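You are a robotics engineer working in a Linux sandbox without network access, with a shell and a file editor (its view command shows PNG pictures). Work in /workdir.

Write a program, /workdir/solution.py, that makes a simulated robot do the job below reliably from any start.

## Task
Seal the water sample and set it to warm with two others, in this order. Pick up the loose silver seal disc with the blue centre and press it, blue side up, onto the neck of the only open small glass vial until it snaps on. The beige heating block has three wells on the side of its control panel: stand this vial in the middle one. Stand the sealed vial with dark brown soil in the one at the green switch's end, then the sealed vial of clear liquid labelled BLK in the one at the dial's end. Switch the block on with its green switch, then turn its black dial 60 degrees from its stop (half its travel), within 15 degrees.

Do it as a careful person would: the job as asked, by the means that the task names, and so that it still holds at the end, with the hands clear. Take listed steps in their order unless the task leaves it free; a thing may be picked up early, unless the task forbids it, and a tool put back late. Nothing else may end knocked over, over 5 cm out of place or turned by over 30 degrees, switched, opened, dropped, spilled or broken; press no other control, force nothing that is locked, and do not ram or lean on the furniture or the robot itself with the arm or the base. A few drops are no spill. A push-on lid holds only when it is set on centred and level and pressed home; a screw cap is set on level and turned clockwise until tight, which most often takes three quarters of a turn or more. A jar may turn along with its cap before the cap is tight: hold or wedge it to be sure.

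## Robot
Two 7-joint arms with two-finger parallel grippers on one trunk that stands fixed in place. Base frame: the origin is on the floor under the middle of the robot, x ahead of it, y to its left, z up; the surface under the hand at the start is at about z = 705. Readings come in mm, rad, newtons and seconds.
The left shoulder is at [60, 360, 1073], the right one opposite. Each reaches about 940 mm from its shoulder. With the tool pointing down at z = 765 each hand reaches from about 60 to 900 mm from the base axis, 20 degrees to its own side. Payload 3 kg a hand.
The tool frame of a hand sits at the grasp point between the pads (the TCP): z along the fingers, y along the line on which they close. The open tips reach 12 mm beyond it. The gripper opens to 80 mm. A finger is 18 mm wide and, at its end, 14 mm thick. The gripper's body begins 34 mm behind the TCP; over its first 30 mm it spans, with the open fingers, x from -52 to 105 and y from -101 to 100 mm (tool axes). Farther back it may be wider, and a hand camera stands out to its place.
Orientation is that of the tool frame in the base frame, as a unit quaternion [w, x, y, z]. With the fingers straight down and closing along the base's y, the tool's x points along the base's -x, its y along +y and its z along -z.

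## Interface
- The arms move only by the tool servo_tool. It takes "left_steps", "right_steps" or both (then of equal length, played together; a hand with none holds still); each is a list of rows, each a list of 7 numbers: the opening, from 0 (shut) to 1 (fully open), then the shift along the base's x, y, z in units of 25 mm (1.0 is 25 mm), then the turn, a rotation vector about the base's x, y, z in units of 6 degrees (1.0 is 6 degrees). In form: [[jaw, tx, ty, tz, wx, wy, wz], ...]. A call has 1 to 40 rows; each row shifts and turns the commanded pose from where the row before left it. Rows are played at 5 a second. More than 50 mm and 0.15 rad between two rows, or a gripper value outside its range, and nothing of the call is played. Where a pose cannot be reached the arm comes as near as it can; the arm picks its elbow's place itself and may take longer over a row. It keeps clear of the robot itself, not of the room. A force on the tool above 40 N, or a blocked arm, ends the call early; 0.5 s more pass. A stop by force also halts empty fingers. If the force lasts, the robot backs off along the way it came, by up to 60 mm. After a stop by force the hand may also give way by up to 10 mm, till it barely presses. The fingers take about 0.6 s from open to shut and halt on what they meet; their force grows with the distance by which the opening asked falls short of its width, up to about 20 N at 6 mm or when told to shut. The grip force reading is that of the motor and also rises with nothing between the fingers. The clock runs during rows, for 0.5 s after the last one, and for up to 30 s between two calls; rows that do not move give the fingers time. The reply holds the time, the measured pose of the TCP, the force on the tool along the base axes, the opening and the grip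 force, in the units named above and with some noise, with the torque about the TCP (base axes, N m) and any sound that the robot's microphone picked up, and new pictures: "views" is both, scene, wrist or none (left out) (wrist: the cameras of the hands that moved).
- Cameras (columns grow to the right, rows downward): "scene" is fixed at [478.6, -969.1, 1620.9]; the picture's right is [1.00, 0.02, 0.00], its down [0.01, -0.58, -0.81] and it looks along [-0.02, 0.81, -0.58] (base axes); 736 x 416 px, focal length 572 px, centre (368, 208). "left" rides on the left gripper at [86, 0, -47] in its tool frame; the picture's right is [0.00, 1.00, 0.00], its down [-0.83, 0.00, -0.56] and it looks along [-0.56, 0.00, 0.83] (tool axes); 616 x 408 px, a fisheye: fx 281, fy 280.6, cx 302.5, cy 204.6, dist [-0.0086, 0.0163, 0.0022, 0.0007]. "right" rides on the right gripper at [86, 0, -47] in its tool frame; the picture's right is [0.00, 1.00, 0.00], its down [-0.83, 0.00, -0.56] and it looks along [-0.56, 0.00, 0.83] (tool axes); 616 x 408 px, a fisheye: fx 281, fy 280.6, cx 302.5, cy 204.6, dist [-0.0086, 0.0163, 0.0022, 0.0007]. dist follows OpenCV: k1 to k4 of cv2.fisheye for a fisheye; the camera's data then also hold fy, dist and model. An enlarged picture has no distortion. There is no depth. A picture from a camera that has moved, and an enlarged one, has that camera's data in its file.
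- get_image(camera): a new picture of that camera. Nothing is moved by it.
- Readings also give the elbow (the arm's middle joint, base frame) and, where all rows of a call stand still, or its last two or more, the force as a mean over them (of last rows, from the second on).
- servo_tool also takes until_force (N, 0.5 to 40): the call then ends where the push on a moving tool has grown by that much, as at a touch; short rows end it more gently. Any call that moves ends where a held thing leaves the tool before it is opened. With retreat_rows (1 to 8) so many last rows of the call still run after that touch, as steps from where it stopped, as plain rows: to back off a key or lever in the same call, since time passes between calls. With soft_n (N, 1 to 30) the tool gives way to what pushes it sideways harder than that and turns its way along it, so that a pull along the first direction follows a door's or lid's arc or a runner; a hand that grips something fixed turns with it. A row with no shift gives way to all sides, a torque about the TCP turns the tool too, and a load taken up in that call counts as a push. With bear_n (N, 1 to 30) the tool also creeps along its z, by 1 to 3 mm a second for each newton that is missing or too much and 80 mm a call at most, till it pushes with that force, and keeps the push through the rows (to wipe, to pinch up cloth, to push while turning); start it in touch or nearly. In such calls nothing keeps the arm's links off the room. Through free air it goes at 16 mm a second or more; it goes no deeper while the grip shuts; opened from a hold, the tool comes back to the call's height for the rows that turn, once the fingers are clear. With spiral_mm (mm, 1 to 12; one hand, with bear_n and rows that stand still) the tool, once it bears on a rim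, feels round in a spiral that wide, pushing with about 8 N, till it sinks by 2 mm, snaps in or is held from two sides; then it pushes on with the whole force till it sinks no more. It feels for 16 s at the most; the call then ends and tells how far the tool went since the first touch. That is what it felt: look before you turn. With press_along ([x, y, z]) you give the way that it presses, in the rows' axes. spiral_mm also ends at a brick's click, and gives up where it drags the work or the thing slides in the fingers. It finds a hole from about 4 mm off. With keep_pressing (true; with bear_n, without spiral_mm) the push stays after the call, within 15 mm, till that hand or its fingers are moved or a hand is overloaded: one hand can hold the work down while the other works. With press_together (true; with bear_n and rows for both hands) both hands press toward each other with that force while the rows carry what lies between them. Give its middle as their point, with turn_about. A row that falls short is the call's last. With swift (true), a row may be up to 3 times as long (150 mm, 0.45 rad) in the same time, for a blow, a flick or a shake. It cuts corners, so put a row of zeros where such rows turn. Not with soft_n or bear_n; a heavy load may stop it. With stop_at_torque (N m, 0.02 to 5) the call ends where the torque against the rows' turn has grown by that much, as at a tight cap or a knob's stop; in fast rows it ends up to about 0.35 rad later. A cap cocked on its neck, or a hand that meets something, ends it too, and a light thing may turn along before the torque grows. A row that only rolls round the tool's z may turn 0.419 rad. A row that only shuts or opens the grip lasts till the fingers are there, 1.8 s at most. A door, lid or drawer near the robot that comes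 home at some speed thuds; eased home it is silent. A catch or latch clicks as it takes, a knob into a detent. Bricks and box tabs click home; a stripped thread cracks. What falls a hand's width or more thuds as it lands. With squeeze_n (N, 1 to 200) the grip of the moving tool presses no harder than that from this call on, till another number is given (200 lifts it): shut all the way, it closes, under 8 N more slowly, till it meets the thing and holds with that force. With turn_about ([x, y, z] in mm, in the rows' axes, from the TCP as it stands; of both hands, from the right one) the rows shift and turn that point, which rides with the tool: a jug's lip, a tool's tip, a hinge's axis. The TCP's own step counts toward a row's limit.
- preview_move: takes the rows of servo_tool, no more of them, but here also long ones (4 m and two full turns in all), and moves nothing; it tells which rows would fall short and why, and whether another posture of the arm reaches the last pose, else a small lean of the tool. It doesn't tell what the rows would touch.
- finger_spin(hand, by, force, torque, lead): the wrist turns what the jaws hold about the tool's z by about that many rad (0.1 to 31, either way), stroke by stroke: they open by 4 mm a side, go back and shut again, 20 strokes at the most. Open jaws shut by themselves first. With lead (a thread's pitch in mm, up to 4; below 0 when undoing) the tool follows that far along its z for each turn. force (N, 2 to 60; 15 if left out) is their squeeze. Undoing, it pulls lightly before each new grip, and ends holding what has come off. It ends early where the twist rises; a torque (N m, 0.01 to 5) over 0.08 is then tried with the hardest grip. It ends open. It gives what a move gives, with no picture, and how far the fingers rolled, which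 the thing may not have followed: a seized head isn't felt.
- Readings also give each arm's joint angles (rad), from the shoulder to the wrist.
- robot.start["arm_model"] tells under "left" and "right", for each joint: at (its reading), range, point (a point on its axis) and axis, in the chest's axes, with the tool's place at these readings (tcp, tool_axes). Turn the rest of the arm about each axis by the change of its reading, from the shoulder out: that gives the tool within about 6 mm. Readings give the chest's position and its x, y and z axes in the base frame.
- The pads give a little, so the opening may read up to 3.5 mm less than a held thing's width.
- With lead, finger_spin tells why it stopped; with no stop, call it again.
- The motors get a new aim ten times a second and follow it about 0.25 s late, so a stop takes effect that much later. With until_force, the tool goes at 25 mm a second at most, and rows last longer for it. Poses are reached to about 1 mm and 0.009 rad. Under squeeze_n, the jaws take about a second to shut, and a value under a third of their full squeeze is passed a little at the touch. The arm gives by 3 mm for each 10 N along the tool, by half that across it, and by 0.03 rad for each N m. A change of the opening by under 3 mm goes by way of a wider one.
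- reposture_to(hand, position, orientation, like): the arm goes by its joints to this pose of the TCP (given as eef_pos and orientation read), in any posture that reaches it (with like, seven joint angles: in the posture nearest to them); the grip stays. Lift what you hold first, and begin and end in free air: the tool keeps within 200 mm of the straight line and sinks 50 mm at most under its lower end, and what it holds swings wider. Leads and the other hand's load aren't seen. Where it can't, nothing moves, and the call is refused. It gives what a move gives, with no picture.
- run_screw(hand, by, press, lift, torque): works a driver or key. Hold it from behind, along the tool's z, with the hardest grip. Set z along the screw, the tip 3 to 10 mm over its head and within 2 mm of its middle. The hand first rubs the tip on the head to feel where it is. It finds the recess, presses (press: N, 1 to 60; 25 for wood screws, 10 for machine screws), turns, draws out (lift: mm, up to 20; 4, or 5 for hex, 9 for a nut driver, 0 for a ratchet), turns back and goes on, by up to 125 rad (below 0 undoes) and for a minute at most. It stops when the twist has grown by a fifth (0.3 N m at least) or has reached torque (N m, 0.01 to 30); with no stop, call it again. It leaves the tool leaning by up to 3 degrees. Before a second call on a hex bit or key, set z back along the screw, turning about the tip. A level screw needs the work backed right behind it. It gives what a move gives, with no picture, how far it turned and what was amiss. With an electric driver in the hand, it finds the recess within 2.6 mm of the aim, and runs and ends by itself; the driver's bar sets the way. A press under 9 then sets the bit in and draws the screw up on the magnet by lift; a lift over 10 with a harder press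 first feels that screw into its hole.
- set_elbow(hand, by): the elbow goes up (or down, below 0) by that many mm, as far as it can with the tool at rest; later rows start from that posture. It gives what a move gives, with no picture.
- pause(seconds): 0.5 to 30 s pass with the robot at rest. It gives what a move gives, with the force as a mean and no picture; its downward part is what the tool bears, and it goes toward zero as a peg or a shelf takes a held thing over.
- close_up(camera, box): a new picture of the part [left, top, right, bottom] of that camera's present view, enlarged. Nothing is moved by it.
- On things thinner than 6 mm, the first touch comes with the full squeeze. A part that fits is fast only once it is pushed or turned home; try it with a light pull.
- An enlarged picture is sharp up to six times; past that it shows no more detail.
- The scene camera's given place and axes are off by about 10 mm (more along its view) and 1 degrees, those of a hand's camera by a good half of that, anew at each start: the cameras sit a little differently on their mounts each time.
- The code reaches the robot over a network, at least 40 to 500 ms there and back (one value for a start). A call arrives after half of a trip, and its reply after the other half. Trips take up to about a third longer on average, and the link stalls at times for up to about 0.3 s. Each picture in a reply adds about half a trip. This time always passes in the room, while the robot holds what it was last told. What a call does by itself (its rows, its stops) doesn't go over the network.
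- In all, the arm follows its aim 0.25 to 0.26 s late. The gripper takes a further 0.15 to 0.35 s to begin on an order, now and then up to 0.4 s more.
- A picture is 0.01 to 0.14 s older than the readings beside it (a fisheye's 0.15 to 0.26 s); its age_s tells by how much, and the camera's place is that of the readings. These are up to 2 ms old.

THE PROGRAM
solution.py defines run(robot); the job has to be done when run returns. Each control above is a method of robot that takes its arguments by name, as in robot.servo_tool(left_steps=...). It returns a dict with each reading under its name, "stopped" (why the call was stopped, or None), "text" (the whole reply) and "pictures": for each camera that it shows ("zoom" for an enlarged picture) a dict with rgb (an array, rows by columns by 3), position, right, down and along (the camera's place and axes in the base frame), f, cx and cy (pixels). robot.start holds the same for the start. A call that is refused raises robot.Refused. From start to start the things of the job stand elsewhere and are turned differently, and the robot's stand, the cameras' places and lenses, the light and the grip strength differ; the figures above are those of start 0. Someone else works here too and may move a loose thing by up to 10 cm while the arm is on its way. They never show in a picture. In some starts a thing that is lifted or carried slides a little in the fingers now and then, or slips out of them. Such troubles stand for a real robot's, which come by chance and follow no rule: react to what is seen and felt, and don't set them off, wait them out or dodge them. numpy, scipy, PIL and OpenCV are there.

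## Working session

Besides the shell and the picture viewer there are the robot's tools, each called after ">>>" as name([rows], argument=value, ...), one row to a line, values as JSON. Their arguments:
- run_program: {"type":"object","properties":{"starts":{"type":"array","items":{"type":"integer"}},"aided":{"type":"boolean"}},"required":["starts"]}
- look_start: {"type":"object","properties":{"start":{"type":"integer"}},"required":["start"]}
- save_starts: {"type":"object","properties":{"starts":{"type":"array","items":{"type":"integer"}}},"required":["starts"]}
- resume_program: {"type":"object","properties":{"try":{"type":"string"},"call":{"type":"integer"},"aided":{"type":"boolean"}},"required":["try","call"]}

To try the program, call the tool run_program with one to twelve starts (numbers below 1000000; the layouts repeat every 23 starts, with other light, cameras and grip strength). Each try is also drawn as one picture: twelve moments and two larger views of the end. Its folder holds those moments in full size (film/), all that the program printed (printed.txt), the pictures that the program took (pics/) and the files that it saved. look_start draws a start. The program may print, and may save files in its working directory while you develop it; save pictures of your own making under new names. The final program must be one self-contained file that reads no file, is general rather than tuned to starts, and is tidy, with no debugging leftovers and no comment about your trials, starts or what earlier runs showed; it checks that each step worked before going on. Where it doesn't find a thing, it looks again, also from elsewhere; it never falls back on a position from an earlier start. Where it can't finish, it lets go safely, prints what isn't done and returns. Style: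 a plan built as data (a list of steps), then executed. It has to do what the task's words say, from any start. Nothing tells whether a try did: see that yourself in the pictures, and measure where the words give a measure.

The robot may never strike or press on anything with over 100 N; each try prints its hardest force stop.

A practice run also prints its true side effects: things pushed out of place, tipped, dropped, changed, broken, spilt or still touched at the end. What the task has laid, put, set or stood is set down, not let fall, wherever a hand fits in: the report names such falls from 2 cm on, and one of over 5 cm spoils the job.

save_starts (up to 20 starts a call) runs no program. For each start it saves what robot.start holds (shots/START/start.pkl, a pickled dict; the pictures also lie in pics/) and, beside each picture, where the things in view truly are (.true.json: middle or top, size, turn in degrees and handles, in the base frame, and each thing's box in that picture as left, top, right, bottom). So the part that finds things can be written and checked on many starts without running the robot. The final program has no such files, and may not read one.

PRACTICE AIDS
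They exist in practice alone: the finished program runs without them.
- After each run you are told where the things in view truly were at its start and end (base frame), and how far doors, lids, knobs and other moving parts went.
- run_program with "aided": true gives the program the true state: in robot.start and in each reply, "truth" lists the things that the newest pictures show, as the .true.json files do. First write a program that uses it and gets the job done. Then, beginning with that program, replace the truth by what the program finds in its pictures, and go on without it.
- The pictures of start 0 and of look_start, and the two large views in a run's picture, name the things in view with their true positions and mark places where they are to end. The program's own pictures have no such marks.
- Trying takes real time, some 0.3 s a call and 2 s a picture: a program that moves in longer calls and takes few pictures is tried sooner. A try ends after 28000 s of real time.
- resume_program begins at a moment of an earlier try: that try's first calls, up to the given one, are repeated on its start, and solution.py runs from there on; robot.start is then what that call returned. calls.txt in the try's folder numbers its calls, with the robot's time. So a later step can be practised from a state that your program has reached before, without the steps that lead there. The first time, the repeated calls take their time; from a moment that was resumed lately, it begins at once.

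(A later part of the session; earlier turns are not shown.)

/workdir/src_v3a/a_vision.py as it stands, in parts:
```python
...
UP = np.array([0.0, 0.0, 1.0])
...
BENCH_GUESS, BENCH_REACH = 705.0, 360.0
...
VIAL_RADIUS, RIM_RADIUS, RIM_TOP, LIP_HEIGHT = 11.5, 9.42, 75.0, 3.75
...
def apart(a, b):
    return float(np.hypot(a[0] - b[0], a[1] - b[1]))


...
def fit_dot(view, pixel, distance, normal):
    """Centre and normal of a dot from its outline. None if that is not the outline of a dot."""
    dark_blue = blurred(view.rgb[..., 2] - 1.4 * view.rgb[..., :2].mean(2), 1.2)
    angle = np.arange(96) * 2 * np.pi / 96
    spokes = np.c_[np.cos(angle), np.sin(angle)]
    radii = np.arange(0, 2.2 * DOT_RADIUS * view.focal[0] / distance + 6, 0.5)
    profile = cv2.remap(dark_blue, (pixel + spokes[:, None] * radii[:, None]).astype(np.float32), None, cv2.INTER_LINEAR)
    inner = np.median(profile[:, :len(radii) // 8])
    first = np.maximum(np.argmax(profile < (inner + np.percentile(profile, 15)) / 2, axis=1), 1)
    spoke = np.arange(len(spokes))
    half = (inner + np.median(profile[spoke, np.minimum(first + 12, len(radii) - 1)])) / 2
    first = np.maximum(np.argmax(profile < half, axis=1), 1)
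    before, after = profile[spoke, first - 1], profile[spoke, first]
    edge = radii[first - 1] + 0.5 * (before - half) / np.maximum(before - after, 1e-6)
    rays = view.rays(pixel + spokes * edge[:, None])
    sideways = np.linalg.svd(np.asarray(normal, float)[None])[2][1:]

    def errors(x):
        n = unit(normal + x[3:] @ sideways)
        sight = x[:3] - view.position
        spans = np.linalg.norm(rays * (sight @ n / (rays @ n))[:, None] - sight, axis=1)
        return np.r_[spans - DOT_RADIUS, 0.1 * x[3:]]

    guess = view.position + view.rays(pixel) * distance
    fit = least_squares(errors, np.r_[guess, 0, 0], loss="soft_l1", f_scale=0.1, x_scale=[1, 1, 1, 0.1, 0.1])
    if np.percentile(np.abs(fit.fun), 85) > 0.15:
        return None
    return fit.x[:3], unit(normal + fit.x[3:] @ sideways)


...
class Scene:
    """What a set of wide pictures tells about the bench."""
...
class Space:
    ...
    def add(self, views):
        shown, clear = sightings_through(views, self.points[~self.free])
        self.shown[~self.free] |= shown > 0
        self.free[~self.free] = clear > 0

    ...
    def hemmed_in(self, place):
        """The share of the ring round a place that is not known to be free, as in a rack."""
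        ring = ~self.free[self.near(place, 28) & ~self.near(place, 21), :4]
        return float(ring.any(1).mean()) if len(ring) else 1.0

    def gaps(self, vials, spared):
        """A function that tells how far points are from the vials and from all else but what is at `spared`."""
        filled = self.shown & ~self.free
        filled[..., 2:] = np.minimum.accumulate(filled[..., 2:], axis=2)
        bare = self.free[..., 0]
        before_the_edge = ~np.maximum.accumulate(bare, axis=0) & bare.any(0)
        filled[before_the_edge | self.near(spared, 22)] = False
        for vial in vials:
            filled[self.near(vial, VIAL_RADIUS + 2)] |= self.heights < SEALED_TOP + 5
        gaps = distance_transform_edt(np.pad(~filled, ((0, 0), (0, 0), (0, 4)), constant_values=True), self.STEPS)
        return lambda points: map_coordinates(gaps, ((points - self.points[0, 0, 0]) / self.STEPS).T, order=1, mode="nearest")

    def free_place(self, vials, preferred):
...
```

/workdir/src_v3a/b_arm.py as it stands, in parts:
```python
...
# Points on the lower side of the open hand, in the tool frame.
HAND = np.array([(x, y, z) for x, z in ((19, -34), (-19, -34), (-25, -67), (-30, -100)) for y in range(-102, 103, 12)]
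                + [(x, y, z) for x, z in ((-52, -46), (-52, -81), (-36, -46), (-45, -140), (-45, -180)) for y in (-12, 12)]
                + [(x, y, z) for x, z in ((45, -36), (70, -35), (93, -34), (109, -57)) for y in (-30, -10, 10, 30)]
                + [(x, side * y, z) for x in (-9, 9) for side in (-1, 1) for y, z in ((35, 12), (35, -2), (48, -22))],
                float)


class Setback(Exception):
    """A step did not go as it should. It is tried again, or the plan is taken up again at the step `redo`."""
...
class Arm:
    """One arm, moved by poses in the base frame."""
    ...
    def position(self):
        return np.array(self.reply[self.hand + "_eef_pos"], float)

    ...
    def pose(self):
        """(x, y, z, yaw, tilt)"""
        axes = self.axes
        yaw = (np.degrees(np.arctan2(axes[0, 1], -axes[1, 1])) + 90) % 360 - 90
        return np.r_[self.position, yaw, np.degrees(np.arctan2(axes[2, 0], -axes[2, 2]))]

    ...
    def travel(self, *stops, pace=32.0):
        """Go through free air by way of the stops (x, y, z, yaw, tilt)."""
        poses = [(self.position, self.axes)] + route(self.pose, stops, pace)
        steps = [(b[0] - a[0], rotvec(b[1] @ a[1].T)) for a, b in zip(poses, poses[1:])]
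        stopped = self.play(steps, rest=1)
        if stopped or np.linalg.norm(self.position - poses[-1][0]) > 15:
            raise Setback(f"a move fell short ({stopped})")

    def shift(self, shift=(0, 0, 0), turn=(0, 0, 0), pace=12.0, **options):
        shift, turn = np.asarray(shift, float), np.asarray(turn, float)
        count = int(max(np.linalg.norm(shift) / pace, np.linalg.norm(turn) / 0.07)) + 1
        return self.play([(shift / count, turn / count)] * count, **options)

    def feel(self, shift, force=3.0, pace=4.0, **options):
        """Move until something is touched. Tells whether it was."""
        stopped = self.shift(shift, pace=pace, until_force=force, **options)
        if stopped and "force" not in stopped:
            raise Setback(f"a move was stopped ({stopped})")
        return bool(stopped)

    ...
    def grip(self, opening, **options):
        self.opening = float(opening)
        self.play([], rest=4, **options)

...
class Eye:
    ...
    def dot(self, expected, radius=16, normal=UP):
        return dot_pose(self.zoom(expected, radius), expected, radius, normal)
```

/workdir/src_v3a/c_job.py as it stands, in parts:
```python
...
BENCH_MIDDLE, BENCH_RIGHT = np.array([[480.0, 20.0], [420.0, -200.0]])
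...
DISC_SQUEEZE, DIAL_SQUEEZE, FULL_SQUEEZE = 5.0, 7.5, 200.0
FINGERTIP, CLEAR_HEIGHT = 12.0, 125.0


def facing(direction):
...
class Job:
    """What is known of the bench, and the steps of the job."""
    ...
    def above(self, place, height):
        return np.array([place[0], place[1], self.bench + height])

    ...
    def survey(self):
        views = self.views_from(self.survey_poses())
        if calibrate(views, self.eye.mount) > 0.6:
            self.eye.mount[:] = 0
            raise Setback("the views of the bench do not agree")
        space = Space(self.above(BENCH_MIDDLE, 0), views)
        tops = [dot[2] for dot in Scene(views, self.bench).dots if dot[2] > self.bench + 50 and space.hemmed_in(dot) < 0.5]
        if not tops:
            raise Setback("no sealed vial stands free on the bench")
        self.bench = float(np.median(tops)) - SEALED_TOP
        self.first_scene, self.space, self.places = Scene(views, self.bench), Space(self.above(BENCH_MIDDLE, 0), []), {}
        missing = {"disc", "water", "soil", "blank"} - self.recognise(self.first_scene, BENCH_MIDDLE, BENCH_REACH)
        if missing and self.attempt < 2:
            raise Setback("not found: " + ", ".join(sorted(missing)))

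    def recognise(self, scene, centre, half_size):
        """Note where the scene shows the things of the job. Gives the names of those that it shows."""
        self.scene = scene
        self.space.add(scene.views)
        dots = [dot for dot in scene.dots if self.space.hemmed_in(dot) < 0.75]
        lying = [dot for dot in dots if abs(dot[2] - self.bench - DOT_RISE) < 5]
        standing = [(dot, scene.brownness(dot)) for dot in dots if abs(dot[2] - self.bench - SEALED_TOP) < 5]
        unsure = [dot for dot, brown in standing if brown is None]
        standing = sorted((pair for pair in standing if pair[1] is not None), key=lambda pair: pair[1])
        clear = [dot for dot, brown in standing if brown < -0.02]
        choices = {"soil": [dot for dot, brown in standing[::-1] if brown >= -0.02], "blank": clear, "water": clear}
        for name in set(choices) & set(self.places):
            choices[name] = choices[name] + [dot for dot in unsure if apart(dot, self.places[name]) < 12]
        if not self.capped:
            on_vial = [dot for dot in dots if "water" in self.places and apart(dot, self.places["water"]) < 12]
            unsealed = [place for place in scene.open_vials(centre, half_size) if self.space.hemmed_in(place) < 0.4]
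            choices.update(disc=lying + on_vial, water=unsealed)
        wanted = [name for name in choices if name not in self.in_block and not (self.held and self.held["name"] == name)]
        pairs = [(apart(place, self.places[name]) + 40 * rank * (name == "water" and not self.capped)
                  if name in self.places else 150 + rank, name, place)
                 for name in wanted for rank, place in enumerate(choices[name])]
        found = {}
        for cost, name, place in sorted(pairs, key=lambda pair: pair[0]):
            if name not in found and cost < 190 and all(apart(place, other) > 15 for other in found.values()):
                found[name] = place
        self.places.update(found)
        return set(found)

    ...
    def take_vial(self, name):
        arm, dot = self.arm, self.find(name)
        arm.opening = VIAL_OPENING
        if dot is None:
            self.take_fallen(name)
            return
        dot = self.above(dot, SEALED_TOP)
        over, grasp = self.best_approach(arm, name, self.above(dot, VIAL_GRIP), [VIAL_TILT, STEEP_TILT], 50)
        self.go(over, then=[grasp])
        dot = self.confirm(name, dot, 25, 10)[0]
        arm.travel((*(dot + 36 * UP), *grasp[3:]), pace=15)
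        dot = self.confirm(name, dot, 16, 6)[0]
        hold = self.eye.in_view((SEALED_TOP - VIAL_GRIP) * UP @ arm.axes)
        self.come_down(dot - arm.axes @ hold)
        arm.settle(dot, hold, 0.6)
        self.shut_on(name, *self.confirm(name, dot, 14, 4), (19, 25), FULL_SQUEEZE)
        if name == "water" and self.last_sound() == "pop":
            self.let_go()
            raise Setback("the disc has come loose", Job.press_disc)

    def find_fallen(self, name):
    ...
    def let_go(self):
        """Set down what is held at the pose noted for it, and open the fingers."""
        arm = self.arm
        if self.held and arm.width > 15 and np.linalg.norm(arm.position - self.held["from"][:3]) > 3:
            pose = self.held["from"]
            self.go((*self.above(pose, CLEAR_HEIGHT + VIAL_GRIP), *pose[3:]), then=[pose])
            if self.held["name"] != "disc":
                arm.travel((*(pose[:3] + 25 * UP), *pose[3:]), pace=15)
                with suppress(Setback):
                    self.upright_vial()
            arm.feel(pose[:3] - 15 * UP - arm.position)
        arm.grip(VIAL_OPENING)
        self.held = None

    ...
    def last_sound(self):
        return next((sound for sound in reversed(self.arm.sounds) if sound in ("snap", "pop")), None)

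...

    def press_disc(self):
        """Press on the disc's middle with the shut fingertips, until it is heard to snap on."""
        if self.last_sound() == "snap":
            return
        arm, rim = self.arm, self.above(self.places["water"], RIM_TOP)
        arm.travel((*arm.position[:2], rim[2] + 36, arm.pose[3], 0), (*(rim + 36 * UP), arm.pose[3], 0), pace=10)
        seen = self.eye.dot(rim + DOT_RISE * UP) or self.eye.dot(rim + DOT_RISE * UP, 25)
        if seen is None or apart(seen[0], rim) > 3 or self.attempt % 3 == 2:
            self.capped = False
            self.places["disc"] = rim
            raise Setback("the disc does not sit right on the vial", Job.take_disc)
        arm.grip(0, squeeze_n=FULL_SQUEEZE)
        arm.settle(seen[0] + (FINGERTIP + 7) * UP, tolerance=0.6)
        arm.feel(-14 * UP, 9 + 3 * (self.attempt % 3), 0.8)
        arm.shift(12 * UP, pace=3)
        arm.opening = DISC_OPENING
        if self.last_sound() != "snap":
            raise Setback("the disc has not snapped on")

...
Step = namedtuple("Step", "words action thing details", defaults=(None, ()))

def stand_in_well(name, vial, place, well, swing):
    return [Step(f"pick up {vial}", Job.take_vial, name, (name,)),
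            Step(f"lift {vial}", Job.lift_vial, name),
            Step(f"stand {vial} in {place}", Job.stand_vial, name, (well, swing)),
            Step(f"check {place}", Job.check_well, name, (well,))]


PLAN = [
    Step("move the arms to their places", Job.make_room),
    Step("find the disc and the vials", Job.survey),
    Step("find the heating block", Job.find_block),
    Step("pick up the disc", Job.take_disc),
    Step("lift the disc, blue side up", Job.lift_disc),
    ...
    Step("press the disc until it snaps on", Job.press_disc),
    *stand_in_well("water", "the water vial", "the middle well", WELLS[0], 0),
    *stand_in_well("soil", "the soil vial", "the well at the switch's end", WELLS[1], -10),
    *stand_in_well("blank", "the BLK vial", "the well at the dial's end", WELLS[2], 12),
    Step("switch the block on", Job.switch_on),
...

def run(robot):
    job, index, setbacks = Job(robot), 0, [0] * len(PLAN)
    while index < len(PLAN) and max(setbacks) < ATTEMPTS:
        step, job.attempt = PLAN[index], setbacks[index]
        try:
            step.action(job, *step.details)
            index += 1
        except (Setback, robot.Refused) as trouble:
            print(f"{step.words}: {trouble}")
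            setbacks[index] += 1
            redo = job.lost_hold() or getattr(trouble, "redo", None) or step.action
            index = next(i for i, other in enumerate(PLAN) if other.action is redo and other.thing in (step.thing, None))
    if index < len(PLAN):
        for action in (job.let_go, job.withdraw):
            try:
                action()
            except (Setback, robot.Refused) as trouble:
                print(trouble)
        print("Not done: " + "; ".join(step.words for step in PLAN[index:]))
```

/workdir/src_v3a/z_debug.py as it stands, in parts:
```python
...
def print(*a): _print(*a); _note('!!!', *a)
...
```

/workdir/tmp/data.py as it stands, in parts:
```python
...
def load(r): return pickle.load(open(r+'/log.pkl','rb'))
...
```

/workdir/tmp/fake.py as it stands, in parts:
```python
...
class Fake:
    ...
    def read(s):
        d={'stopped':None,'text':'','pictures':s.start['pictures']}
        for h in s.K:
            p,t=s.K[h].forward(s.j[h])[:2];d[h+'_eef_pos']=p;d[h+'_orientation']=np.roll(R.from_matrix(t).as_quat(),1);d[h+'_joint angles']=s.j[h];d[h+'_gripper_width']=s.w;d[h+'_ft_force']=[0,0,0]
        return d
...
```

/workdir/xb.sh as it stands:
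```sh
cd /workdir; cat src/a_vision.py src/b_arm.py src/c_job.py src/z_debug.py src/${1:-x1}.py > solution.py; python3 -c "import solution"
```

```bash
cd /workdir && for f in $(grep -l "pop" runs/*/trace.txt); do echo "== $f"; grep "pop\|snap\|thud" $f | sed -E 's/\[[^]]*\] F \[[^]]*\]//' | cut -c1-120; done | head -70
```

```text
== runs/014_start25/trace.txt
71 shift<press_home<seal t90  w 19.5 el 248  heard: snap
72 grip<seal t93  w 38.7 el 252  heard: pop
!!! seal the water vial: the disc did not snap on
== runs/037_start3/trace.txt
78 shift<feel<press_disc t130  w 0.0 el 178 row 13: TOUCH heard: snap
98 _drop t157  w 34.5 el 223  heard: thud
146 shift<feel<let_go t255  w 20.8 el 39 row 36: TOUCH heard: pop
== runs/042_start45/trace.txt
88 shift<feel<press_disc t158  w 0.2 el 274 row 14: TOUCH heard: snap
168 shift<feel<let_go t294  w 20.0 el 83 row 9: TOUCH heard: pop
169 grip<let_go<move_to_free_place t296  w 44.3 el 83  heard: snap
```

```bash
cd /workdir && python3 - <<'E'
import re
def sub(path, pairs):
    s = open(path).read()
    for a, b in pairs:
        assert s.count(a) == 1, (path, s.count(a), a)
        s = s.replace(a, b)
    open(path, 'w').write(s)

sub('src/a_vision.py', [
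("""    profile = cv2.remap(dark_blue, (pixel + spokes[:, None] * radii[:, None]).astype(np.float32), None, cv2.INTER_LINEAR)
""", """    star = (pixel + spokes[:, None] * radii[:, None]).astype(np.float32)
    profile = cv2.remap(dark_blue, star, None, cv2.INTER_LINEAR)
"""),
("""        return lambda points: map_coordinates(gaps, ((points - self.points[0, 0, 0]) / self.STEPS).T, order=1, mode="nearest")
""", """        corner = self.points[0, 0, 0]
        return lambda points: map_coordinates(gaps, ((points - corner) / self.STEPS).T, order=1, mode="nearest")
"""),
])
sub('src/b_arm.py', [
("""HAND = np.array([(x, y, z) for x, z in ((19, -34), (-19, -34), (-25, -67), (-30, -100)) for y in range(-102, 103, 12)]
                + [(x, y, z) for x, z in ((-52, -46), (-52, -81), (-36, -46), (-45, -140), (-45, -180)) for y in (-12, 12)]
                + [(x, y, z) for x, z in ((45, -36), (70, -35), (93, -34), (109, -57)) for y in (-30, -10, 10, 30)]
                + [(x, side * y, z) for x in (-9, 9) for side in (-1, 1) for y, z in ((35, 12), (35, -2), (48, -22))],
                float)
""", """HAND = np.array(
    [(x, y, z) for x, z in ((19, -34), (-19, -34), (-25, -67), (-30, -100)) for y in range(-102, 103, 12)]
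    + [(x, y, z) for x, z in ((-52, -46), (-52, -81), (-36, -46), (-45, -140), (-45, -180)) for y in (-12, 12)]
    + [(x, y, z) for x, z in ((45, -36), (70, -35), (93, -34), (109, -57)) for y in (-30, -10, 10, 30)]
    + [(x, side * y, z) for x in (-9, 9) for side in (-1, 1) for y, z in ((35, 12), (35, -2), (48, -22))], float)
"""),
])
sub('src/c_job.py', [
("""FINGERTIP, CLEAR_HEIGHT = 12.0, 125.0
""", """FINGERTIP, CLEAR_HEIGHT = 12.0, 125.0
WORDS = {"disc": "the disc", "water": "the water vial", "soil": "the soil vial", "blank": "the BLK vial"}
"""),
("""        tops = [dot[2] for dot in Scene(views, self.bench).dots if dot[2] > self.bench + 50 and space.hemmed_in(dot) < 0.5]
""", """        dots = Scene(views, self.bench).dots
        tops = [dot[2] for dot in dots if dot[2] > self.bench + 50 and space.hemmed_in(dot) < 0.5]
"""),
("""        missing = {"disc", "water", "soil", "blank"} - self.recognise(self.first_scene, BENCH_MIDDLE, BENCH_REACH)
""", """        missing = set(WORDS) - self.recognise(self.first_scene, BENCH_MIDDLE, BENCH_REACH)
"""),
("""", ".join(sorted(missing)))""", """", ".join(WORDS[name] for name in sorted(missing)))"""),
("""        wanted = [name for name in choices if name not in self.in_block and not (self.held and self.held["name"] == name)]
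""", """        wanted = [name for name in choices if name not in (*self.in_block, self.held and self.held["name"])]
"""),
("""f"the arm cannot reach the {name}'s place\"""", """f"the arm cannot reach the place of {WORDS[name]}\""""),
("""f"the {name} is not to be seen where it was\"""", """f"{WORDS[name]} is not to be seen where it was\""""),
("""f"the {held['name']} is not to be seen in the fingers\"""", """f"{WORDS[held['name']]} is not to be seen in the fingers\""""),
("""f"the fingers did not close on the {name}\"""", """f"the fingers did not close on {WORDS[name]}\""""),
("""f"the {name} vial is not to be seen\"""", """f"{WORDS[name]} is not to be seen\""""),
("""        if name == "water" and self.last_sound() == "pop":
            self.let_go()
            raise Setback("the disc has come loose", Job.press_disc)
""", """        if self.last_sound() == "pop":
            self.let_go()
            self.press_disc(name)
            raise Setback("its disc had come loose and has been pressed on again")
"""),
("""            arm.feel(pose[:3] - 15 * UP - arm.position)
""", """            if not arm.feel(pose[:3] + 7 * UP - arm.position):
                arm.feel(-22 * UP, 2.0, 1.0)
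"""),
("""    def press_disc(self):
        \"\"\"Press on the disc's middle with the shut fingertips, until it is heard to snap on.\"\"\"
""", """    def press_disc(self, name="water"):
        \"\"\"Press on the middle of a vial's disc with the shut fingertips, until it is heard to snap on.\"\"\"
"""),
("""        arm, rim = self.arm, self.above(self.places["water"], RIM_TOP)
        arm.travel((*arm.position[:2], rim[2] + 36""", """        arm, rim = self.arm, self.above(self.places[name], RIM_TOP)
        arm.travel((*arm.position[:2], rim[2] + 36"""),
("""        if seen is None or apart(seen[0], rim) > 3 or self.attempt % 3 == 2:
            self.capped = False
            self.places["disc"] = rim
            raise Setback("the disc does not sit right on the vial", Job.take_disc)
""", """        if seen is None or apart(seen[0], rim) > 3 or self.attempt % 3 == 2:
            if name == "water":
                self.capped, self.places["disc"] = False, rim
            raise Setback("the disc does not sit right on the vial", None if self.capped else Job.take_disc)
"""),
("""def stand_in_well(name, vial, place, well, swing):
    return [Step(f"pick up {vial}", Job.take_vial, name, (name,)),
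            Step(f"lift {vial}", Job.lift_vial, name),
            Step(f"stand {vial} in {place}", Job.stand_vial, name, (well, swing)),
""", """def stand_in_well(name, place, well, swing):
    return [Step(f"pick up {WORDS[name]}", Job.take_vial, name, (name,)),
            Step(f"lift {WORDS[name]}", Job.lift_vial, name),
            Step(f"stand {WORDS[name]} in {place}", Job.stand_vial, name, (well, swing)),
"""),
('"water", "the water vial", "the middle', '"water", "the middle'),
('"soil", "the soil vial", "the well', '"soil", "the well'),
('"blank", "the BLK vial", "the well', '"blank", "the well'),
("""def run(robot):
""", """def run(robot):
    \"\"\"Carry out the plan. After a setback, go on at the step that puts it right; after too many, let go and stop.\"\"\"
"""),
("""            index = next(i for i, other in enumerate(PLAN) if other.action is redo and other.thing in (step.thing, None))
""", """            index = next(i for i, s in enumerate(PLAN) if s.action is redo and s.thing in (step.thing, None))
"""),
])
E
cat xb.sh; cat src/x4.py; awk 'length > 120 {print FILENAME": "FNR": "length}' src/a_vision.py src/b_arm.py src/c_job.py
```

```text
cd /workdir; cat src/a_vision.py src/b_arm.py src/c_job.py src/z_debug.py src/${1:-x1}.py > solution.py; python3 -c "import solution"

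_done = set(); _stand = Job.stand_vial
def _drop(job, well, swing):
    name = job.held['name']
    if name in _done: return _stand(job, well, swing)
    _done.add(name)
    arm = job.arm; rng = np.random.default_rng(int(arm.reply['clock'] * 100))
    goal = np.array(job.staging(WELLS[0])); pose = arm.pose
    lying = name == 'soil'
    if lying:
        mid = pose.copy(); mid[:2] += rng.uniform(-30, 30, 2); mid[0] += 25; mid[3] = rng.uniform(-30, 60); mid[4] = 0; mid[2] -= 50
        job.go(mid); v = np.zeros(3)
    else:
        via = job.space.way_round(pose, goal); path = np.r_[np.linspace(pose[:2], via, 50), np.linspace(via, goal[:2], 50)]
        mid = (pose + goal) / 2; mid[:2] = path[np.argmin(np.abs(path[:, 0] - (goal[0] - rng.uniform(60, 170))))]
        job.go(mid); v = unit((goal - pose)[:3] * (1, 1, 0)) * rng.uniform(0, 25)
    arm.opening = 34; arm.play([(v, np.zeros(3))] * 3); arm.grip(0)
    raise Setback(f'TEST drop {name} lying={lying} at {arm.position}')
def run(robot, _run=run):
    PLAN[:] = [s._replace(action=_drop) if s.action is _stand else s for s in PLAN if s.action not in (Job.switch_on, Job.set_dial)]
    _run(robot)
```

```bash
cd /workdir && cat > src/x7.py <<'E'

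_done = set(); _take = Job.take_vial; _feel = Arm.feel; _rough = [False]
def _slid(job, name):
    _take(job, name)
    if name in _done: return
    _done.add(name); arm = job.arm
    rng = np.random.default_rng(int(arm.reply['clock'] * 100)); d = rng.uniform(15, 22)
    arm.grip(34); arm.shift(d * UP); arm.grip(0)
    _rough[0] = name != 'water'
    print('TEST slid', name, round(d), arm.width)
def _f(arm, shift, force=3.0, pace=4.0, **o):
    if _rough[0] and _sys._getframe(1).f_code.co_name == 'let_go' and pace == 1.0: force, pace = 6.0, 4.0
    return _feel(arm, shift, force, pace, **o)
Arm.feel = _f
def run(robot, _run=run):
    Job.take_vial = _slid
    PLAN[:] = [s._replace(action=_slid) if s.action is _take else s for s in PLAN if s.action not in (Job.switch_on, Job.set_dial)]
    _run(robot)
E
sh xb.sh x7
```

```text
(no output)
```

>>> run_program(starts=[1,7,12], aided=true)

```text
start 1: the program ran to its end; ended at 378 s after 254 calls; force stops 0; side effects: none; picture: runs/046_start1/film.png
truly, at the start (base frame, mm): uncrimped water vial middle [430.0, -70.0, 742.0], turned -90.0 degrees; middle front block well top [831.0, 110.0, 791.0], turned -90.0 degrees; uncrimped soil vial middle [430.0, 100.0, 742.0], turned -90.0 degrees; left front block well top [831.0, 152.0, 791.0], turned -90.0 degrees; blank headspace vial middle [530.0, 158.0, 743.0], turned -168.0 degrees; right front block well top [831.0, 68.0, 791.0], turned -90.0 degrees; heating block switch middle [744.0, 182.0, 747.0], turned to -7.0 degrees (shut -7.0, open 7.0); block temperature dial middle [742.0, 50.0, 752.0], turned to 0.0 degrees (shut 0.0, open 120.0); crimper lever middle [861.0, -178.0, 1029.0], turned to -0.0 degrees (shut 0.0, open 60.0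); yellow tube cap middle [584.0, 274.0, 803.0], turned -84.0 degrees; dispenser plunger middle [870.0, -380.0, 1007.0], slid to -0.0 (shut 0.0, open 28.0); crimper jaw middle [810.0, -150.0, 838.0], slid to -0.0 (shut 0.0, open 27.0); crimp cap middle [430.0, 100.0, 782.0], turned -90.0 degrees; solvent beaker middle [580.0, -230.0, 741.0], turned -90.0 degrees; orange-capped sample tube middle [584.0, 242.0, 759.0], turned -100.0 degrees; yellow-capped sample tube middle [584.0, 274.0, 757.0], turned -84.0 degrees
truly, at the end (base frame, mm): uncrimped water vial middle [831.0, 110.0, 828.0], turned -149.0 degrees; middle front block well top [831.0, 110.0, 791.0], turned -90.0 degrees; uncrimped soil vial middle [441.0, -24.0, 742.0], turned -100.0 degrees; left front block well top [831.0, 152.0, 791.0], turned -90.0 degrees; blank headspace vial middle [530.0, 158.0, 743.0], turned -168.0 degrees; right front block well top [831.0, 68.0, 791.0], turned -90.0 degrees; heating block switch middle [744.0, 182.0, 747.0], turned to -7.0 degrees (shut -7.0, open 7.0); block temperature dial middle [742.0, 50.0, 752.0], turned to 0.0 degrees (shut 0.0, open 120.0); yellow tube cap middle [584.0, 274.0, 803.0], turned -84.0 degrees; crimp cap middle [441.0, -24.0, 781.0], turned -100.0 degrees; orange-capped sample tube middle [584.0, 242.0, 759.0], turned -100.0 degrees; headspace vial middle [618.0, 82.0, 747.0], turned -105.0 degrees; crimped oil vial middle [582.0, 10.0, 747.0], turned -104.0 degrees; empty tube middle [616.0, 242.0, 759.0], turned -96.0 degrees; headspace vial middle [618.0, 46.0, 747.0], turned -68.0 degrees; yellow-capped sample tube middle [584.0, 274.0, 757.0], turned -84.0 degrees
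truly, parts that move: heating block switch turns from -7 (shut) to 7 (open) degrees: -7 at the start, -7 to -7 on the way, -7 at the end; block temperature dial turns from 0 (shut) to 120 (open) degrees: 0 at the start, 0 to 0 on the way, 0 at the end; crimper lever turns from 0 (shut) to 60 (open) degrees: -0 at the start, -0 to -0 on the way, -0 at the end; dispenser plunger slides from 0 (shut) to 28 (open) mm: -0 at the start, -0 to -0 on the way, -0 at the end; crimper jaw slides from 0 (shut) to 27 (open) mm: -0 at the start, -0 to -0 on the way, -0 at the end
TEST slid water 17 20.1
lift the water vial: it has been stood on a free place, for a better hold
TEST slid soil 15 20.8
lift the soil vial: it has been stood on a free place, for a better hold
stand the soil vial in the well at the switch's end: it found no way there; nothing moved
stand the soil vial in the well at the switch's end: it found no way there; nothing moved
stand the soil vial in the well at the switch's end: it found no way there; nothing moved
stand the soil vial in the well at the switch's end: it found no way there; nothing moved
stand the soil vial in the well at the switch's end: it found no way there; nothing moved
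stand the soil vial in the well at the switch's end: it found no way there; nothing moved
stand the soil vial in the well at the switch's end: it found no way there; nothing moved
Not done: stand the soil vial in the well at the switch's end; check the well at the switch's end; pick up the BLK vial; lift the BLK vial; stand the BLK vial in the well at the dial's end; check the well at the dial's end; take the hand clear

start 7: the program ran to its end; ended at 491 s after 295 calls; force stops 0; side effects: none; picture: runs/046_start7/film.png
truly, at the start (base frame, mm): uncrimped water vial middle [430.0, -70.0, 742.0], turned -90.0 degrees; middle front block well top [831.0, 110.0, 791.0], turned -90.0 degrees; uncrimped soil vial middle [430.0, 100.0, 742.0], turned -90.0 degrees; left front block well top [831.0, 152.0, 791.0], turned -90.0 degrees; blank headspace vial middle [321.0, 149.0, 743.0], turned 6.0 degrees; right front block well top [831.0, 68.0, 791.0], turned -90.0 degrees; heating block switch middle [744.0, 182.0, 747.0], turned to -7.0 degrees (shut -7.0, open 7.0); block temperature dial middle [742.0, 50.0, 752.0], turned to 0.0 degrees (shut 0.0, open 120.0); crimper lever middle [861.0, -178.0, 1029.0], turned to -0.0 degrees (shut 0.0, open 60.0); yellow tube cap middle [584.0, 274.0, 803.0], turned -84.0 degrees; green-capped sample tube middle [584.0, 306.0, 759.0], turned -71.0 degrees; empty tube middle [616.0, 338.0, 759.0], turned -100.0 degrees; blue-capped sample tube middle [584.0, 338.0, 759.0], turned -108.0 degrees; empty tube middle [616.0, 274.0, 759.0], turned -76.0 degrees; empty tube middle [616.0, 370.0, 759.0], turned -87.0 degrees; red-capped sample tube middle [584.0, 370.0, 759.0], turned -108.0 degrees
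truly, at the end (base frame, mm): uncrimped water vial middle [831.0, 111.0, 828.0], turned -151.0 degrees; middle front block well top [831.0, 110.0, 791.0], turned -90.0 degrees; uncrimped soil vial middle [831.0, 151.0, 828.0], turned -179.0 degrees; left front block well top [831.0, 152.0, 791.0], turned -90.0 degrees; blank headspace vial middle [832.0, 68.0, 829.0], turned -112.0 degrees; right front block well top [831.0, 68.0, 791.0], turned -90.0 degrees; heating block switch middle [744.0, 182.0, 747.0], turned to -7.0 degrees (shut -7.0, open 7.0); block temperature dial middle [742.0, 50.0, 752.0], turned to 0.0 degrees (shut 0.0, open 120.0); yellow tube cap middle [584.0, 274.0, 803.0], turned -84.0 degrees; orange-capped sample tube middle [584.0, 242.0, 759.0], turned -100.0 degrees; headspace vial middle [618.0, 82.0, 747.0], turned -105.0 degrees; empty tube middle [616.0, 242.0, 759.0], turned -96.0 degrees; crimped oil vial middle [582.0, 10.0, 747.0], turned -104.0 degrees; headspace vial middle [618.0, 46.0, 747.0], turned -68.0 degrees; yellow-capped sample tube middle [584.0, 274.0, 757.0], turned -84.0 degrees; empty tube middle [616.0, 274.0, 759.0], turned -76.0 degrees
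truly, parts that move: heating block switch turns from -7 (shut) to 7 (open) degrees: -7 at the start, -7 to -7 on the way, -7 at the end; block temperature dial turns from 0 (shut) to 120 (open) degrees: 0 at the start, 0 to 0 on the way, 0 at the end; crimper lever turns from 0 (shut) to 60 (open) degrees: -0 at the start, -0 to -0 on the way, -0 at the end; crimper jaw slides from 0 (shut) to 27 (open) mm: -0 at the start, -0 to -0 on the way, -0 at the end
TEST slid water 20 20.2
lift the water vial: it has been stood on a free place, for a better hold
pick up the water vial: its disc had come loose and has been pressed on again
TEST slid soil 16 20.6
lift the soil vial: it has been stood on a free place, for a better hold
stand the soil vial in the well at the switch's end: it found no way there; nothing moved
stand the soil vial in the well at the switch's end: it found no way there; nothing moved
stand the soil vial in the well at the switch's end: it found no way there; nothing moved
TEST slid blank 18 20.5
lift the BLK vial: it has been stood on a free place, for a better hold

start 12: the program ran to its end; ended at 429 s after 283 calls; force stops 0; side effects: none; picture: runs/046_start12/film.png
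truly, at the start (base frame, mm): uncrimped water vial middle [480.0, -120.0, 742.0], turned -90.0 degrees; middle front block well top [881.0, 60.0, 791.0], turned -90.0 degrees; uncrimped soil vial middle [480.0, 50.0, 742.0], turned -90.0 degrees; left front block well top [881.0, 102.0, 791.0], turned -90.0 degrees; blank headspace vial middle [444.0, 264.0, 743.0], turned -122.0 degrees; right front block well top [881.0, 18.0, 791.0], turned -90.0 degrees; heating block switch middle [794.0, 132.0, 747.0], turned to -7.0 degrees (shut -7.0, open 7.0); block temperature dial middle [792.0, 0.0, 752.0], turned to 0.0 degrees (shut 0.0, open 120.0); yellow tube cap middle [634.0, 224.0, 803.0], turned -84.0 degrees; blue-capped sample tube middle [634.0, 288.0, 759.0], turned -108.0 degrees; red-capped sample tube middle [634.0, 320.0, 759.0], turned -108.0 degrees; green-capped sample tube middle [634.0, 256.0, 759.0], turned -71.0 degrees; empty tube middle [666.0, 288.0, 759.0], turned -100.0 degrees; empty tube middle [666.0, 320.0, 759.0], turned -87.0 degrees; yellow-capped sample tube middle [634.0, 224.0, 757.0], turned -84.0 degrees; empty tube middle [666.0, 224.0, 759.0], turned -76.0 degrees
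truly, at the end (base frame, mm): uncrimped water vial middle [879.0, 61.0, 828.0], turned -149.0 degrees; middle front block well top [881.0, 60.0, 791.0], turned -90.0 degrees; uncrimped soil vial middle [880.0, 102.0, 828.0], turned -149.0 degrees; left front block well top [881.0, 102.0, 791.0], turned -90.0 degrees; blank headspace vial middle [880.0, 18.0, 829.0], turned -171.0 degrees; right front block well top [881.0, 18.0, 791.0], turned -90.0 degrees; heating block switch middle [794.0, 132.0, 747.0], turned to -7.0 degrees (shut -7.0, open 7.0); block temperature dial middle [792.0, 0.0, 752.0], turned to 0.0 degrees (shut 0.0, open 120.0); yellow tube cap middle [634.0, 224.0, 803.0], turned -84.0 degrees; orange-capped sample tube middle [634.0, 192.0, 759.0], turned -100.0 degrees; yellow-capped sample tube middle [634.0, 224.0, 757.0], turned -84.0 degrees; empty tube middle [666.0, 192.0, 759.0], turned -96.0 degrees; green-capped sample tube middle [634.0, 256.0, 759.0], turned -71.0 degrees; empty tube middle [666.0, 224.0, 759.0], turned -76.0 degrees; blue-capped sample tube middle [634.0, 288.0, 759.0], turned -108.0 degrees; headspace vial middle [668.0, 32.0, 747.0], turned -105.0 degrees
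truly, parts that move: heating block switch turns from -7 (shut) to 7 (open) degrees: -7 at the start, -7 to -7 on the way, -7 at the end; block temperature dial turns from 0 (shut) to 120 (open) degrees: 0 at the start, 0 to 0 on the way, 0 at the end; crimper jaw slides from 0 (shut) to 27 (open) mm: -0 at the start, -0 to -0 on the way, -0 at the end; vortex speed dial turns from 0 (shut) to 120 (open) degrees: 0 at the start, 0 to 0 on the way, 0 at the end
TEST slid water 21 19.8
lift the water vial: it has been stood on a free place, for a better hold
TEST slid soil 18 20.3
lift the soil vial: it has been stood on a free place, for a better hold
TEST slid blank 17 20.4
lift the BLK vial: it has been stood on a free place, for a better hold
```

```bash
cd /workdir && for s in 1 7; do echo == $s; grep -n -B16 -A8 "no way" runs/046_start$s/trace.txt | grep -v "get_image\|close_up\|settle" | cut -c1-150 | head -48; done; grep -h "pop\|snap" runs/046_*/trace.txt | sed -E 's/\[[^]]*\] F \[[^]]*\]//' | cut -c1-120
```

```text
== 1
284-195 grip<shut_on<take_vial t310 [440.3 -24.7 767.1] F [ 0.2 -0.9  0.5] w 21.7 el 50 
285-196 travel<rise<lift_vial t312 [439.5 -24.3 891.2] F [-0.5  0.2  0.1] w 21.7 el 77 
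287-    = dot_pose ([440.56, -24.36, 904.79], [0.3, -0.9])
288-    = gauge ([9.19, 0.76, -10.04], [36.5, 0.8, -44.2])
289-    = way_round [540. 140.]
290-198 travel<go<carry_to t315 [540.1 140.2 902.9] F [ 0.1 -0.6 -0.1] w 21.7 el 99 
291-199 travel<go<carry_to t318 [723.9 152.5 913.8] F [-1.1  0.2 -1. ] w 21.7 el 167 
293-    = dot_pose ([724.21, 152.8, 927.51], [-1.1, -0.5])
294-    = gauge ([9.11, -0.21, -10.25], [36.2, 0.7, -44.4])
296-    = dot_pose ([724.2, 152.8, 927.41], [-1.1, -0.5])
297-    = gauge ([9.04, -0.22, -10.18], [36.3, 0.7, -44.3])
298-    = best_swivel (3.02, 2.64, 3)
299-202 shift<unwind<go t320 [721.1 153.6 983.4] F [ 0.4 -0.1 -0.8] w 21.7 el 180 
300:!!! stand the soil vial in the well at the switch's end: it found no way there; nothing moved
301-204 lost_hold t322 [720.9 153.4 983.5] F [-0.3  0.1 -0.5] w 21.7 el 180 
302-205 travel<go<carry_to t324 [721.6 150.2 913. ] F [-0.6 -1.  -0.9] w 21.7 el 166 
304-    = dot_pose ([722.23, 150.24, 926.81], [-0.7, -0.7])
305-    = gauge ([9.3, 0.01, -10.22], [36.2, 0.7, -44.4])
307-    = dot_pose ([722.26, 150.2, 927.02], [-0.7, -0.8])
308-    = gauge ([9.46, 0.05, -10.38], [36.2, 0.7, -44.4])
309-    = best_swivel (3.03, 2.5, 3)
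310-208 shift<unwind<go t326 [719.9 152.9 986.1] F [-0.5  0.6 -0.6] w 21.7 el 182 
311:!!! stand the soil vial in the well at the switch's end: it found no way there; nothing moved
312-210 lost_hold t328 [719.9 152.6 986. ] F [-0.3  0.  -0.6] w 21.7 el 182 
313-211 travel<go<carry_to t329 [721.5 149.8 910.8] F [0.2 0.8 0. ] w 21.7 el 169 
315-    = dot_pose ([722.03, 149.85, 924.23], [-1.2, -0.4])
316-    = gauge ([9.07, 0.09, -9.93], [36.2, 0.7, -44.4])
318-    = dot_pose ([722.03, 149.85, 924.23], [-1.2, -0.4])
319-    = gauge ([9.06, 0.09, -9.92], [36.2, 0.7, -44.4])
320-214 shift<upright_vial<stand_vial t331 [721.6 150.1 911.8] F [-0.5 -0.9  0.2] w 21.7 el 172 
322-    = dot_pose ([722.44, 150.0, 925.45], [-0.4, -0.2])
323-    = gauge ([9.3, 0.3, -10.03], [36.2, 0.7, -44.4])
324-    = best_swivel (3.06, 2.47, 3)
325-216 shift<unwind<go t333 [720.4 150.7 985.5] F [ 0.6  0.5 -1.5] w 21.7 el 179 
326:!!! stand the soil vial in the well at the switch's end: it found no way there; nothing moved
327-218 lost_hold t335 [720.4 150.8 985.7] F [-0.1  0.2  0.5] w 21.7 el 179 
328-219 travel<go<carry_to t336 [723.3 151.4 913.3] F [-0.3 -0.6  0.3] w 21.7 el 166 
330-    = dot_pose ([723.82, 151.43, 927.13], [-1.2, -0.4])
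331-    = gauge ([9.31, 0.09, -10.24], [36.2, 0.6, -44.4])
333-    = dot_pose ([723.82, 151.43, 927.22], [-1.2, -0.3])
334-    = gauge ([9.37, 0.09, -10.31], [36.2, 0.5, -44.4])
335-222 shift<upright_vial<stand_vial t338 [723.5 150.6 913.3] F [0.4 0.2 0. ] w 21.7 el 169 
337-    = dot_pose ([724.09, 150.67, 926.64], [-0.5, -0.1])
338-    = gauge ([8.93, 0.07, -9.93], [36.2, 0.5, -44.4])
339-    = best_swivel (3.03, 2.4, 3)
340-224 shift<unwind<go t340 [721.9 150.6 984.4] F [ 0.7  0.8 -0.7] w 21.7 el 183 
341:!!! stand the soil vial in the well at the switch's end: it found no way there; nothing moved
342-226 lost_hold t342 [721.6 150.5 984.5] F [ 0.  -0.8 -0.6] w 21.7 el 183 
== 7
291-194 grip<shut_on<take_vial t322 [440.7 -30.8 765.9] F [0.1 0.3 0.3] w 21.7 el 49 
292-195 travel<rise<lift_vial t325 [439.7 -31.  891.2] F [ 0.8  1.1 -0.2] w 21.7 el 74 
294-    = dot_pose ([440.49, -30.52, 905.89], [-0.6, -0.8])
295-    = gauge ([10.11, 0.27, -10.69], [36.6, 0.2, -44.1])
296-    = way_round [540. 155.]
297-197 travel<go<carry_to t328 [540.5 154.5 902.6] F [ 0.9 -0.9 -0.2] w 21.7 el 96 
298-198 travel<go<carry_to t331 [721.3 151.8 914.2] F [ 0.4 -0.1  0.3] w 21.6 el 164 
300-    = dot_pose ([721.7, 151.16, 928.35], [-0.7, -0.3])
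301-    = gauge ([9.26, 0.69, -10.71], [36.5, 0.3, -44.1])
303-    = dot_pose ([721.68, 151.18, 928.3], [-0.7, -0.3])
304-    = gauge ([9.21, 0.66, -10.68], [36.6, 0.3, -44.1])
305-    = best_swivel (2.94, 2.51, 2)
306-201 shift<unwind<go t333 [719.6 151.9 984.6] F [-0.5 -0.1 -0.9] w 21.6 el 171 
307:!!! stand the soil vial in the well at the switch's end: it found no way there; nothing moved
308-203 lost_hold t335 [719.7 152.  984.6] F [-0.2  1.2  0.4] w 21.6 el 171 
309-204 travel<go<carry_to t337 [720.8 151.  913.2] F [-0.9  0.4  0. ] w 21.6 el 159 
311-    = dot_pose ([721.56, 150.14, 927.84], [-1.2, -0.1])
312-    = gauge ([9.9, 0.95, -10.8], [36.6, 0.0, -44.1])
314-    = dot_pose ([721.59, 150.14, 928.0], [-1.2, -0.2])
315-    = gauge ([10.03, 0.96, -10.91], [36.6, 0.1, -44.1])
316-    = best_swivel (2.95, 2.62, 2)
317-207 shift<unwind<go t339 [720.5 150.6 984.4] F [ 1.1  0.7 -1. ] w 21.6 el 168 
318:!!! stand the soil vial in the well at the switch's end: it found no way there; nothing moved
319-209 lost_hold t341 [720.5 150.6 984.3] F [ 0.4 -0.3  0.2] w 21.6 el 169 
320-210 travel<go<carry_to t342 [719.3 150.3 913.3] F [-0.1 -0.7  0.7] w 21.6 el 158 
322-    = dot_pose ([719.84, 150.02, 927.92], [-1.2, 0.1])
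323-    = gauge ([9.8, 0.47, -10.86], [36.6, 0.3, -44.1])
325-    = dot_pose ([719.85, 150.0, 928.05], [-1.1, 0.1])
326-    = gauge ([9.88, 0.49, -10.96], [36.7, 0.2, -44.0])
327-    = best_swivel (2.94, 2.62, 2)
328-213 shift<unwind<go t345 [720.1 150.3 983.9] F [ 0.6  0.1 -0.1] w 21.6 el 171 
329:!!! stand the soil vial in the well at the switch's end: it found no way there; nothing moved
330-215 lost_hold t347 [720.2 150.4 983.9] F [ 0.1 -0.1  0.2] w 21.6 el 171 
331-216 travel<go<carry_to t348 [720.5 150.9 914.3] F [-0.5  0.2  0. ] w 21.6 el 157 
333-    = dot_pose ([721.04, 150.08, 928.6], [-1.1, -0.3])
334-    = gauge ([9.5, 0.86, -10.7], [36.6, 0.1, -44.1])
336-    = dot_pose ([721.05, 150.0, 928.65], [-1.2, -0.3])
337-    = gauge ([9.53, 0.95, -10.74], [36.5, 0.1, -44.2])
57 shift<feel<_f t102  w 0.1 el 177 row 14: TOUCH heard: snap
160 grip<_slid t261  w 20.8 el 90  heard: pop
172 grip<let_go<move_to_free_place t279  w 43.8 el 74  heard: snap
60 shift<feel<_f t101  w 0.0 el 137 row 14: TOUCH heard: snap
84 travel<go<move_to_free_place t135  w 19.8 el 203  heard: pop
90 grip<let_go<move_to_free_place t146  w 43.8 el 120  heard: snap
48 grip<set_disc_on t89  w 28.1 el 160  heard: snap
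65 grip<_slid t115  w 20.2 el 102  heard: pop
104 shift<feel<_f t180  w 0.0 el 165 row 13: TOUCH heard: snap
167 grip<_slid t280  w 20.6 el 92  heard: pop
177 grip<let_go<move_to_free_place t297  w 43.6 el 77  heard: snap
```

```bash
cd /workdir && cat > tmp/q1.py <<'E'
import sys,pickle,numpy as np
sys.path.insert(0,'/workdir')
import solution as S
np.set_printoptions(precision=2,suppress=True,linewidth=170)
def J(run,sel):
    L=pickle.load(open(run+'/log.pkl','rb'))
    for e in L:
        r=e['reply']
        if 'left_joint angles' in r and sel(e): print(e['n'],'<'.join(e['chain'][:3]).ljust(38),np.array(r['left_eef_pos']).round(),np.array(r['left_joint angles']))
J('runs/046_start1',lambda e:('go' in e['chain'][:3] or 'reposture' in e['chain']) and 100<e['n']<205)
print()
J('runs/043_start54',lambda e:('stand_vial' in e['chain'] and 'go' in e['chain']))
st=pickle.load(open('shots/1/start.pkl','rb'))
print(np.array(st['arm_model']['left']['range']).T)
E
python3 tmp/q1.py; grep -h "best_swivel" runs/043_*/trace.txt | sort | uniq -c | sort -k4 | tail -30
```

```text
101 travel<go<take_vial                    [421. 227. 865.] [ 2.31  1.11 -1.28  2.75  0.97  0.49 -2.15]
113 travel<go<carry_to                     [661. 141. 903.] [ 1.61  1.07 -1.18  2.09  0.85  0.36 -2.57]
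114 travel<go<carry_to                     [721. 110. 912.] [ 1.31  0.9  -0.93  1.92  0.87  0.15 -3.01]
117 travel<go<stand_vial                   [828. 109. 908.] [ 0.93  1.   -0.72  1.5   0.8   0.23 -3.2 ]
133 reposture<prepare<go                   [718. 109. 911.] [ 1.35  0.94 -0.97  1.91  0.97  0.19 -3.07]
134 reposture<prepare<go                   [718. 108. 911.] [ 1.45  1.09 -1.1   1.88  1.24  0.33 -3.22]
135 reposture<prepare<go                   [718. 108. 912.] [ 1.55  1.35 -1.3   1.86  1.51  0.56 -3.27]
136 travel<go<views_from                   [307.  73. 954.] [ 1.52 -0.28 -0.56  2.64 -0.55  0.97 -0.74]
138 reposture<prepare<go                   [307.  73. 954.] [ 1.21 -0.25 -0.24  2.65 -0.45  0.93 -0.82]
139 reposture<prepare<go                   [306.  73. 955.] [ 0.89 -0.25  0.08  2.66 -0.36  0.91 -0.89]
140 reposture<prepare<go                   [307.  73. 954.] [ 0.56 -0.27  0.41  2.66 -0.26  0.88 -0.97]
141 reposture<prepare<go                   [307.  73. 954.] [ 0.27 -0.33  0.72  2.67 -0.12  0.86 -1.07]
142 travel<go<views_from                   [465. -28. 954.] [ 0.19  0.31  0.69  2.05 -0.59  1.06 -0.87]
144 reposture<prepare<go                   [466. -27. 954.] [ 0.09  0.34  0.8   2.04 -0.64  1.08 -0.84]
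145 travel<go<views_from                   [436. 107. 954.] [-0.09 -0.09  0.77  2.48 -0.36  0.81 -1.16]
147 reposture<prepare<go                   [436. 106. 954.] [-0.36 -0.13  1.04  2.48 -0.29  0.8  -1.2 ]
148 reposture<prepare<go                   [436. 106. 955.] [-0.67 -0.33  1.36  2.49 -0.01  0.77 -1.41]
149 travel<go<take_vial                    [432. 100. 865.] [-1.03 -0.65  1.9   2.52 -0.14  0.55 -1.25]
164 travel<go<move_to_free_place           [437. -27. 903.] [-1.27 -0.52  2.12  2.16  0.16  0.83 -1.32]
165 travel<go<let_go                       [442. -24. 890.] [-1.08 -0.72  2.02  2.22 -0.13  0.68 -1.32]
173 travel<rise<go                         [440. -26. 860.] [-1.14 -0.75  2.1   2.22 -0.1   0.63 -1.31]
174 reposture<prepare<go                   [440. -26. 860.] [-1.03 -0.91  2.    2.22  0.2   0.64 -1.52]
175 reposture<prepare<go                   [440. -26. 860.] [-0.94 -1.1   1.92  2.2   0.52  0.7  -1.74]
176 travel<go<views_from                   [319.  15. 955.] [-0.31 -0.72  1.4   2.58  0.55  0.78 -1.99]
178 travel<go<views_from                   [ 406. -155.  953.] [-1.03 -0.82  1.92  1.9   0.53  0.96 -1.92]
180 travel<go<views_from                   [448. -20. 956.] [-0.92 -0.67  1.73  2.26  0.5   0.76 -2.1 ]
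182 travel<go<take_vial                    [442. -25. 866.] [-0.98 -1.12  1.9   2.12  0.5   0.87 -1.6 ]
198 travel<go<carry_to                     [540. 140. 903.] [-1.21 -0.82  1.88  2.49  0.46  0.2  -2.2 ]
199 travel<go<carry_to                     [724. 152. 914.] [-2.06 -0.7   2.38  2.04  0.24  0.   -2.63]
202 shift<unwind<go                        [721. 154. 983.] [-1.93 -0.59  2.23  2.06  0.24  0.13 -2.67]

81 travel<go<carry_to                     [538. 155. 904.] [ 0.98  0.17 -0.5   2.42 -1.27  0.53 -0.99]
82 travel<go<carry_to                     [723. 112. 914.] [ 0.67  0.56 -0.37  1.9  -0.98  0.21 -1.64]
85 travel<go<stand_vial                   [830. 111. 908.] [ 0.31  0.81 -0.04  1.5  -0.78  0.22 -2.13]
118 travel<go<carry_to                     [465. 140. 905.] [ 2.23  0.76 -1.41  2.69  0.25  0.2  -1.94]
119 travel<go<carry_to                     [721. 152. 913.] [ 1.04  0.67 -0.75  2.06 -0.01 -0.   -2.43]
122 travel<go<stand_vial                   [829. 151. 910.] [ 0.29  0.77 -0.06  1.63 -0.28  0.05 -2.77]
158 travel<go<carry_to                     [675. 140. 903.] [ 1.51  1.05 -1.17  1.94  0.41  0.62 -1.94]
159 travel<go<carry_to                     [721.  68. 915.] [ 1.23  0.81 -0.83  1.9   0.31  0.14 -2.53]
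162 travel<go<stand_vial                   [830.  68. 910.] [ 0.96  1.04 -0.75  1.41  0.32  0.34 -2.53]
[[-2.86 -1.73 -2.86  0.1  -2.86 -0.58 -3.65]
 [ 2.86  1.73  2.86  3.04  2.86  3.12  2.08]]
      1     = best_swivel (2.25, 1.42, 4)
      3     = best_swivel (2.27, 0.88, 10)
      2     = best_swivel (2.41, 0.4, 7)
      1     = best_swivel (2.45, 1.4, 5)
      2     = best_swivel (2.48, 0.43, 7)
      2     = best_swivel (2.51, 0.38, 7)
      1     = best_swivel (2.57, 2.09, 2)
      3     = best_swivel (2.69, 0.64, 9)
      2     = best_swivel (2.74, 0.52, 4)
      2     = best_swivel (2.96, 0.61, 4)
      2     = best_swivel (2.98, 0.6, 4)
      2     = best_swivel (2.98, 0.61, 4)
      3     = best_swivel (2.99, 0.99, 9)
      2     = best_swivel (3.01, 0.63, 4)
      2     = best_swivel (3.04, 0.64, 4)
      2     = best_swivel (3.04, 0.65, 4)
      1     = best_swivel (3.1, 1.81, 5)
      1     = best_swivel (3.24, 1.31, 10)
      1     = best_swivel (3.48, 1.88, 6)
      1     = best_swivel (3.7, 1.23, 9)
      3     = best_swivel (3.81, 0.94, 10)
      1     = best_swivel (3.98, 1.89, 10)
      1     = best_swivel (4.22, 2.16, 10)
      2     = best_swivel (4.81, 0.46, 3)
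      1     = best_swivel (5.56, 1.02, 10)
      1     = best_swivel (5.67, 2.03, 10)
      1     = best_swivel (5.82, 2.12, 10)
      1     = best_swivel (5.85, 2.4, 10)
      1     = best_swivel (7.61, 3.77, 10)
      1     = best_swivel (7.73, 4.28, 10)
```

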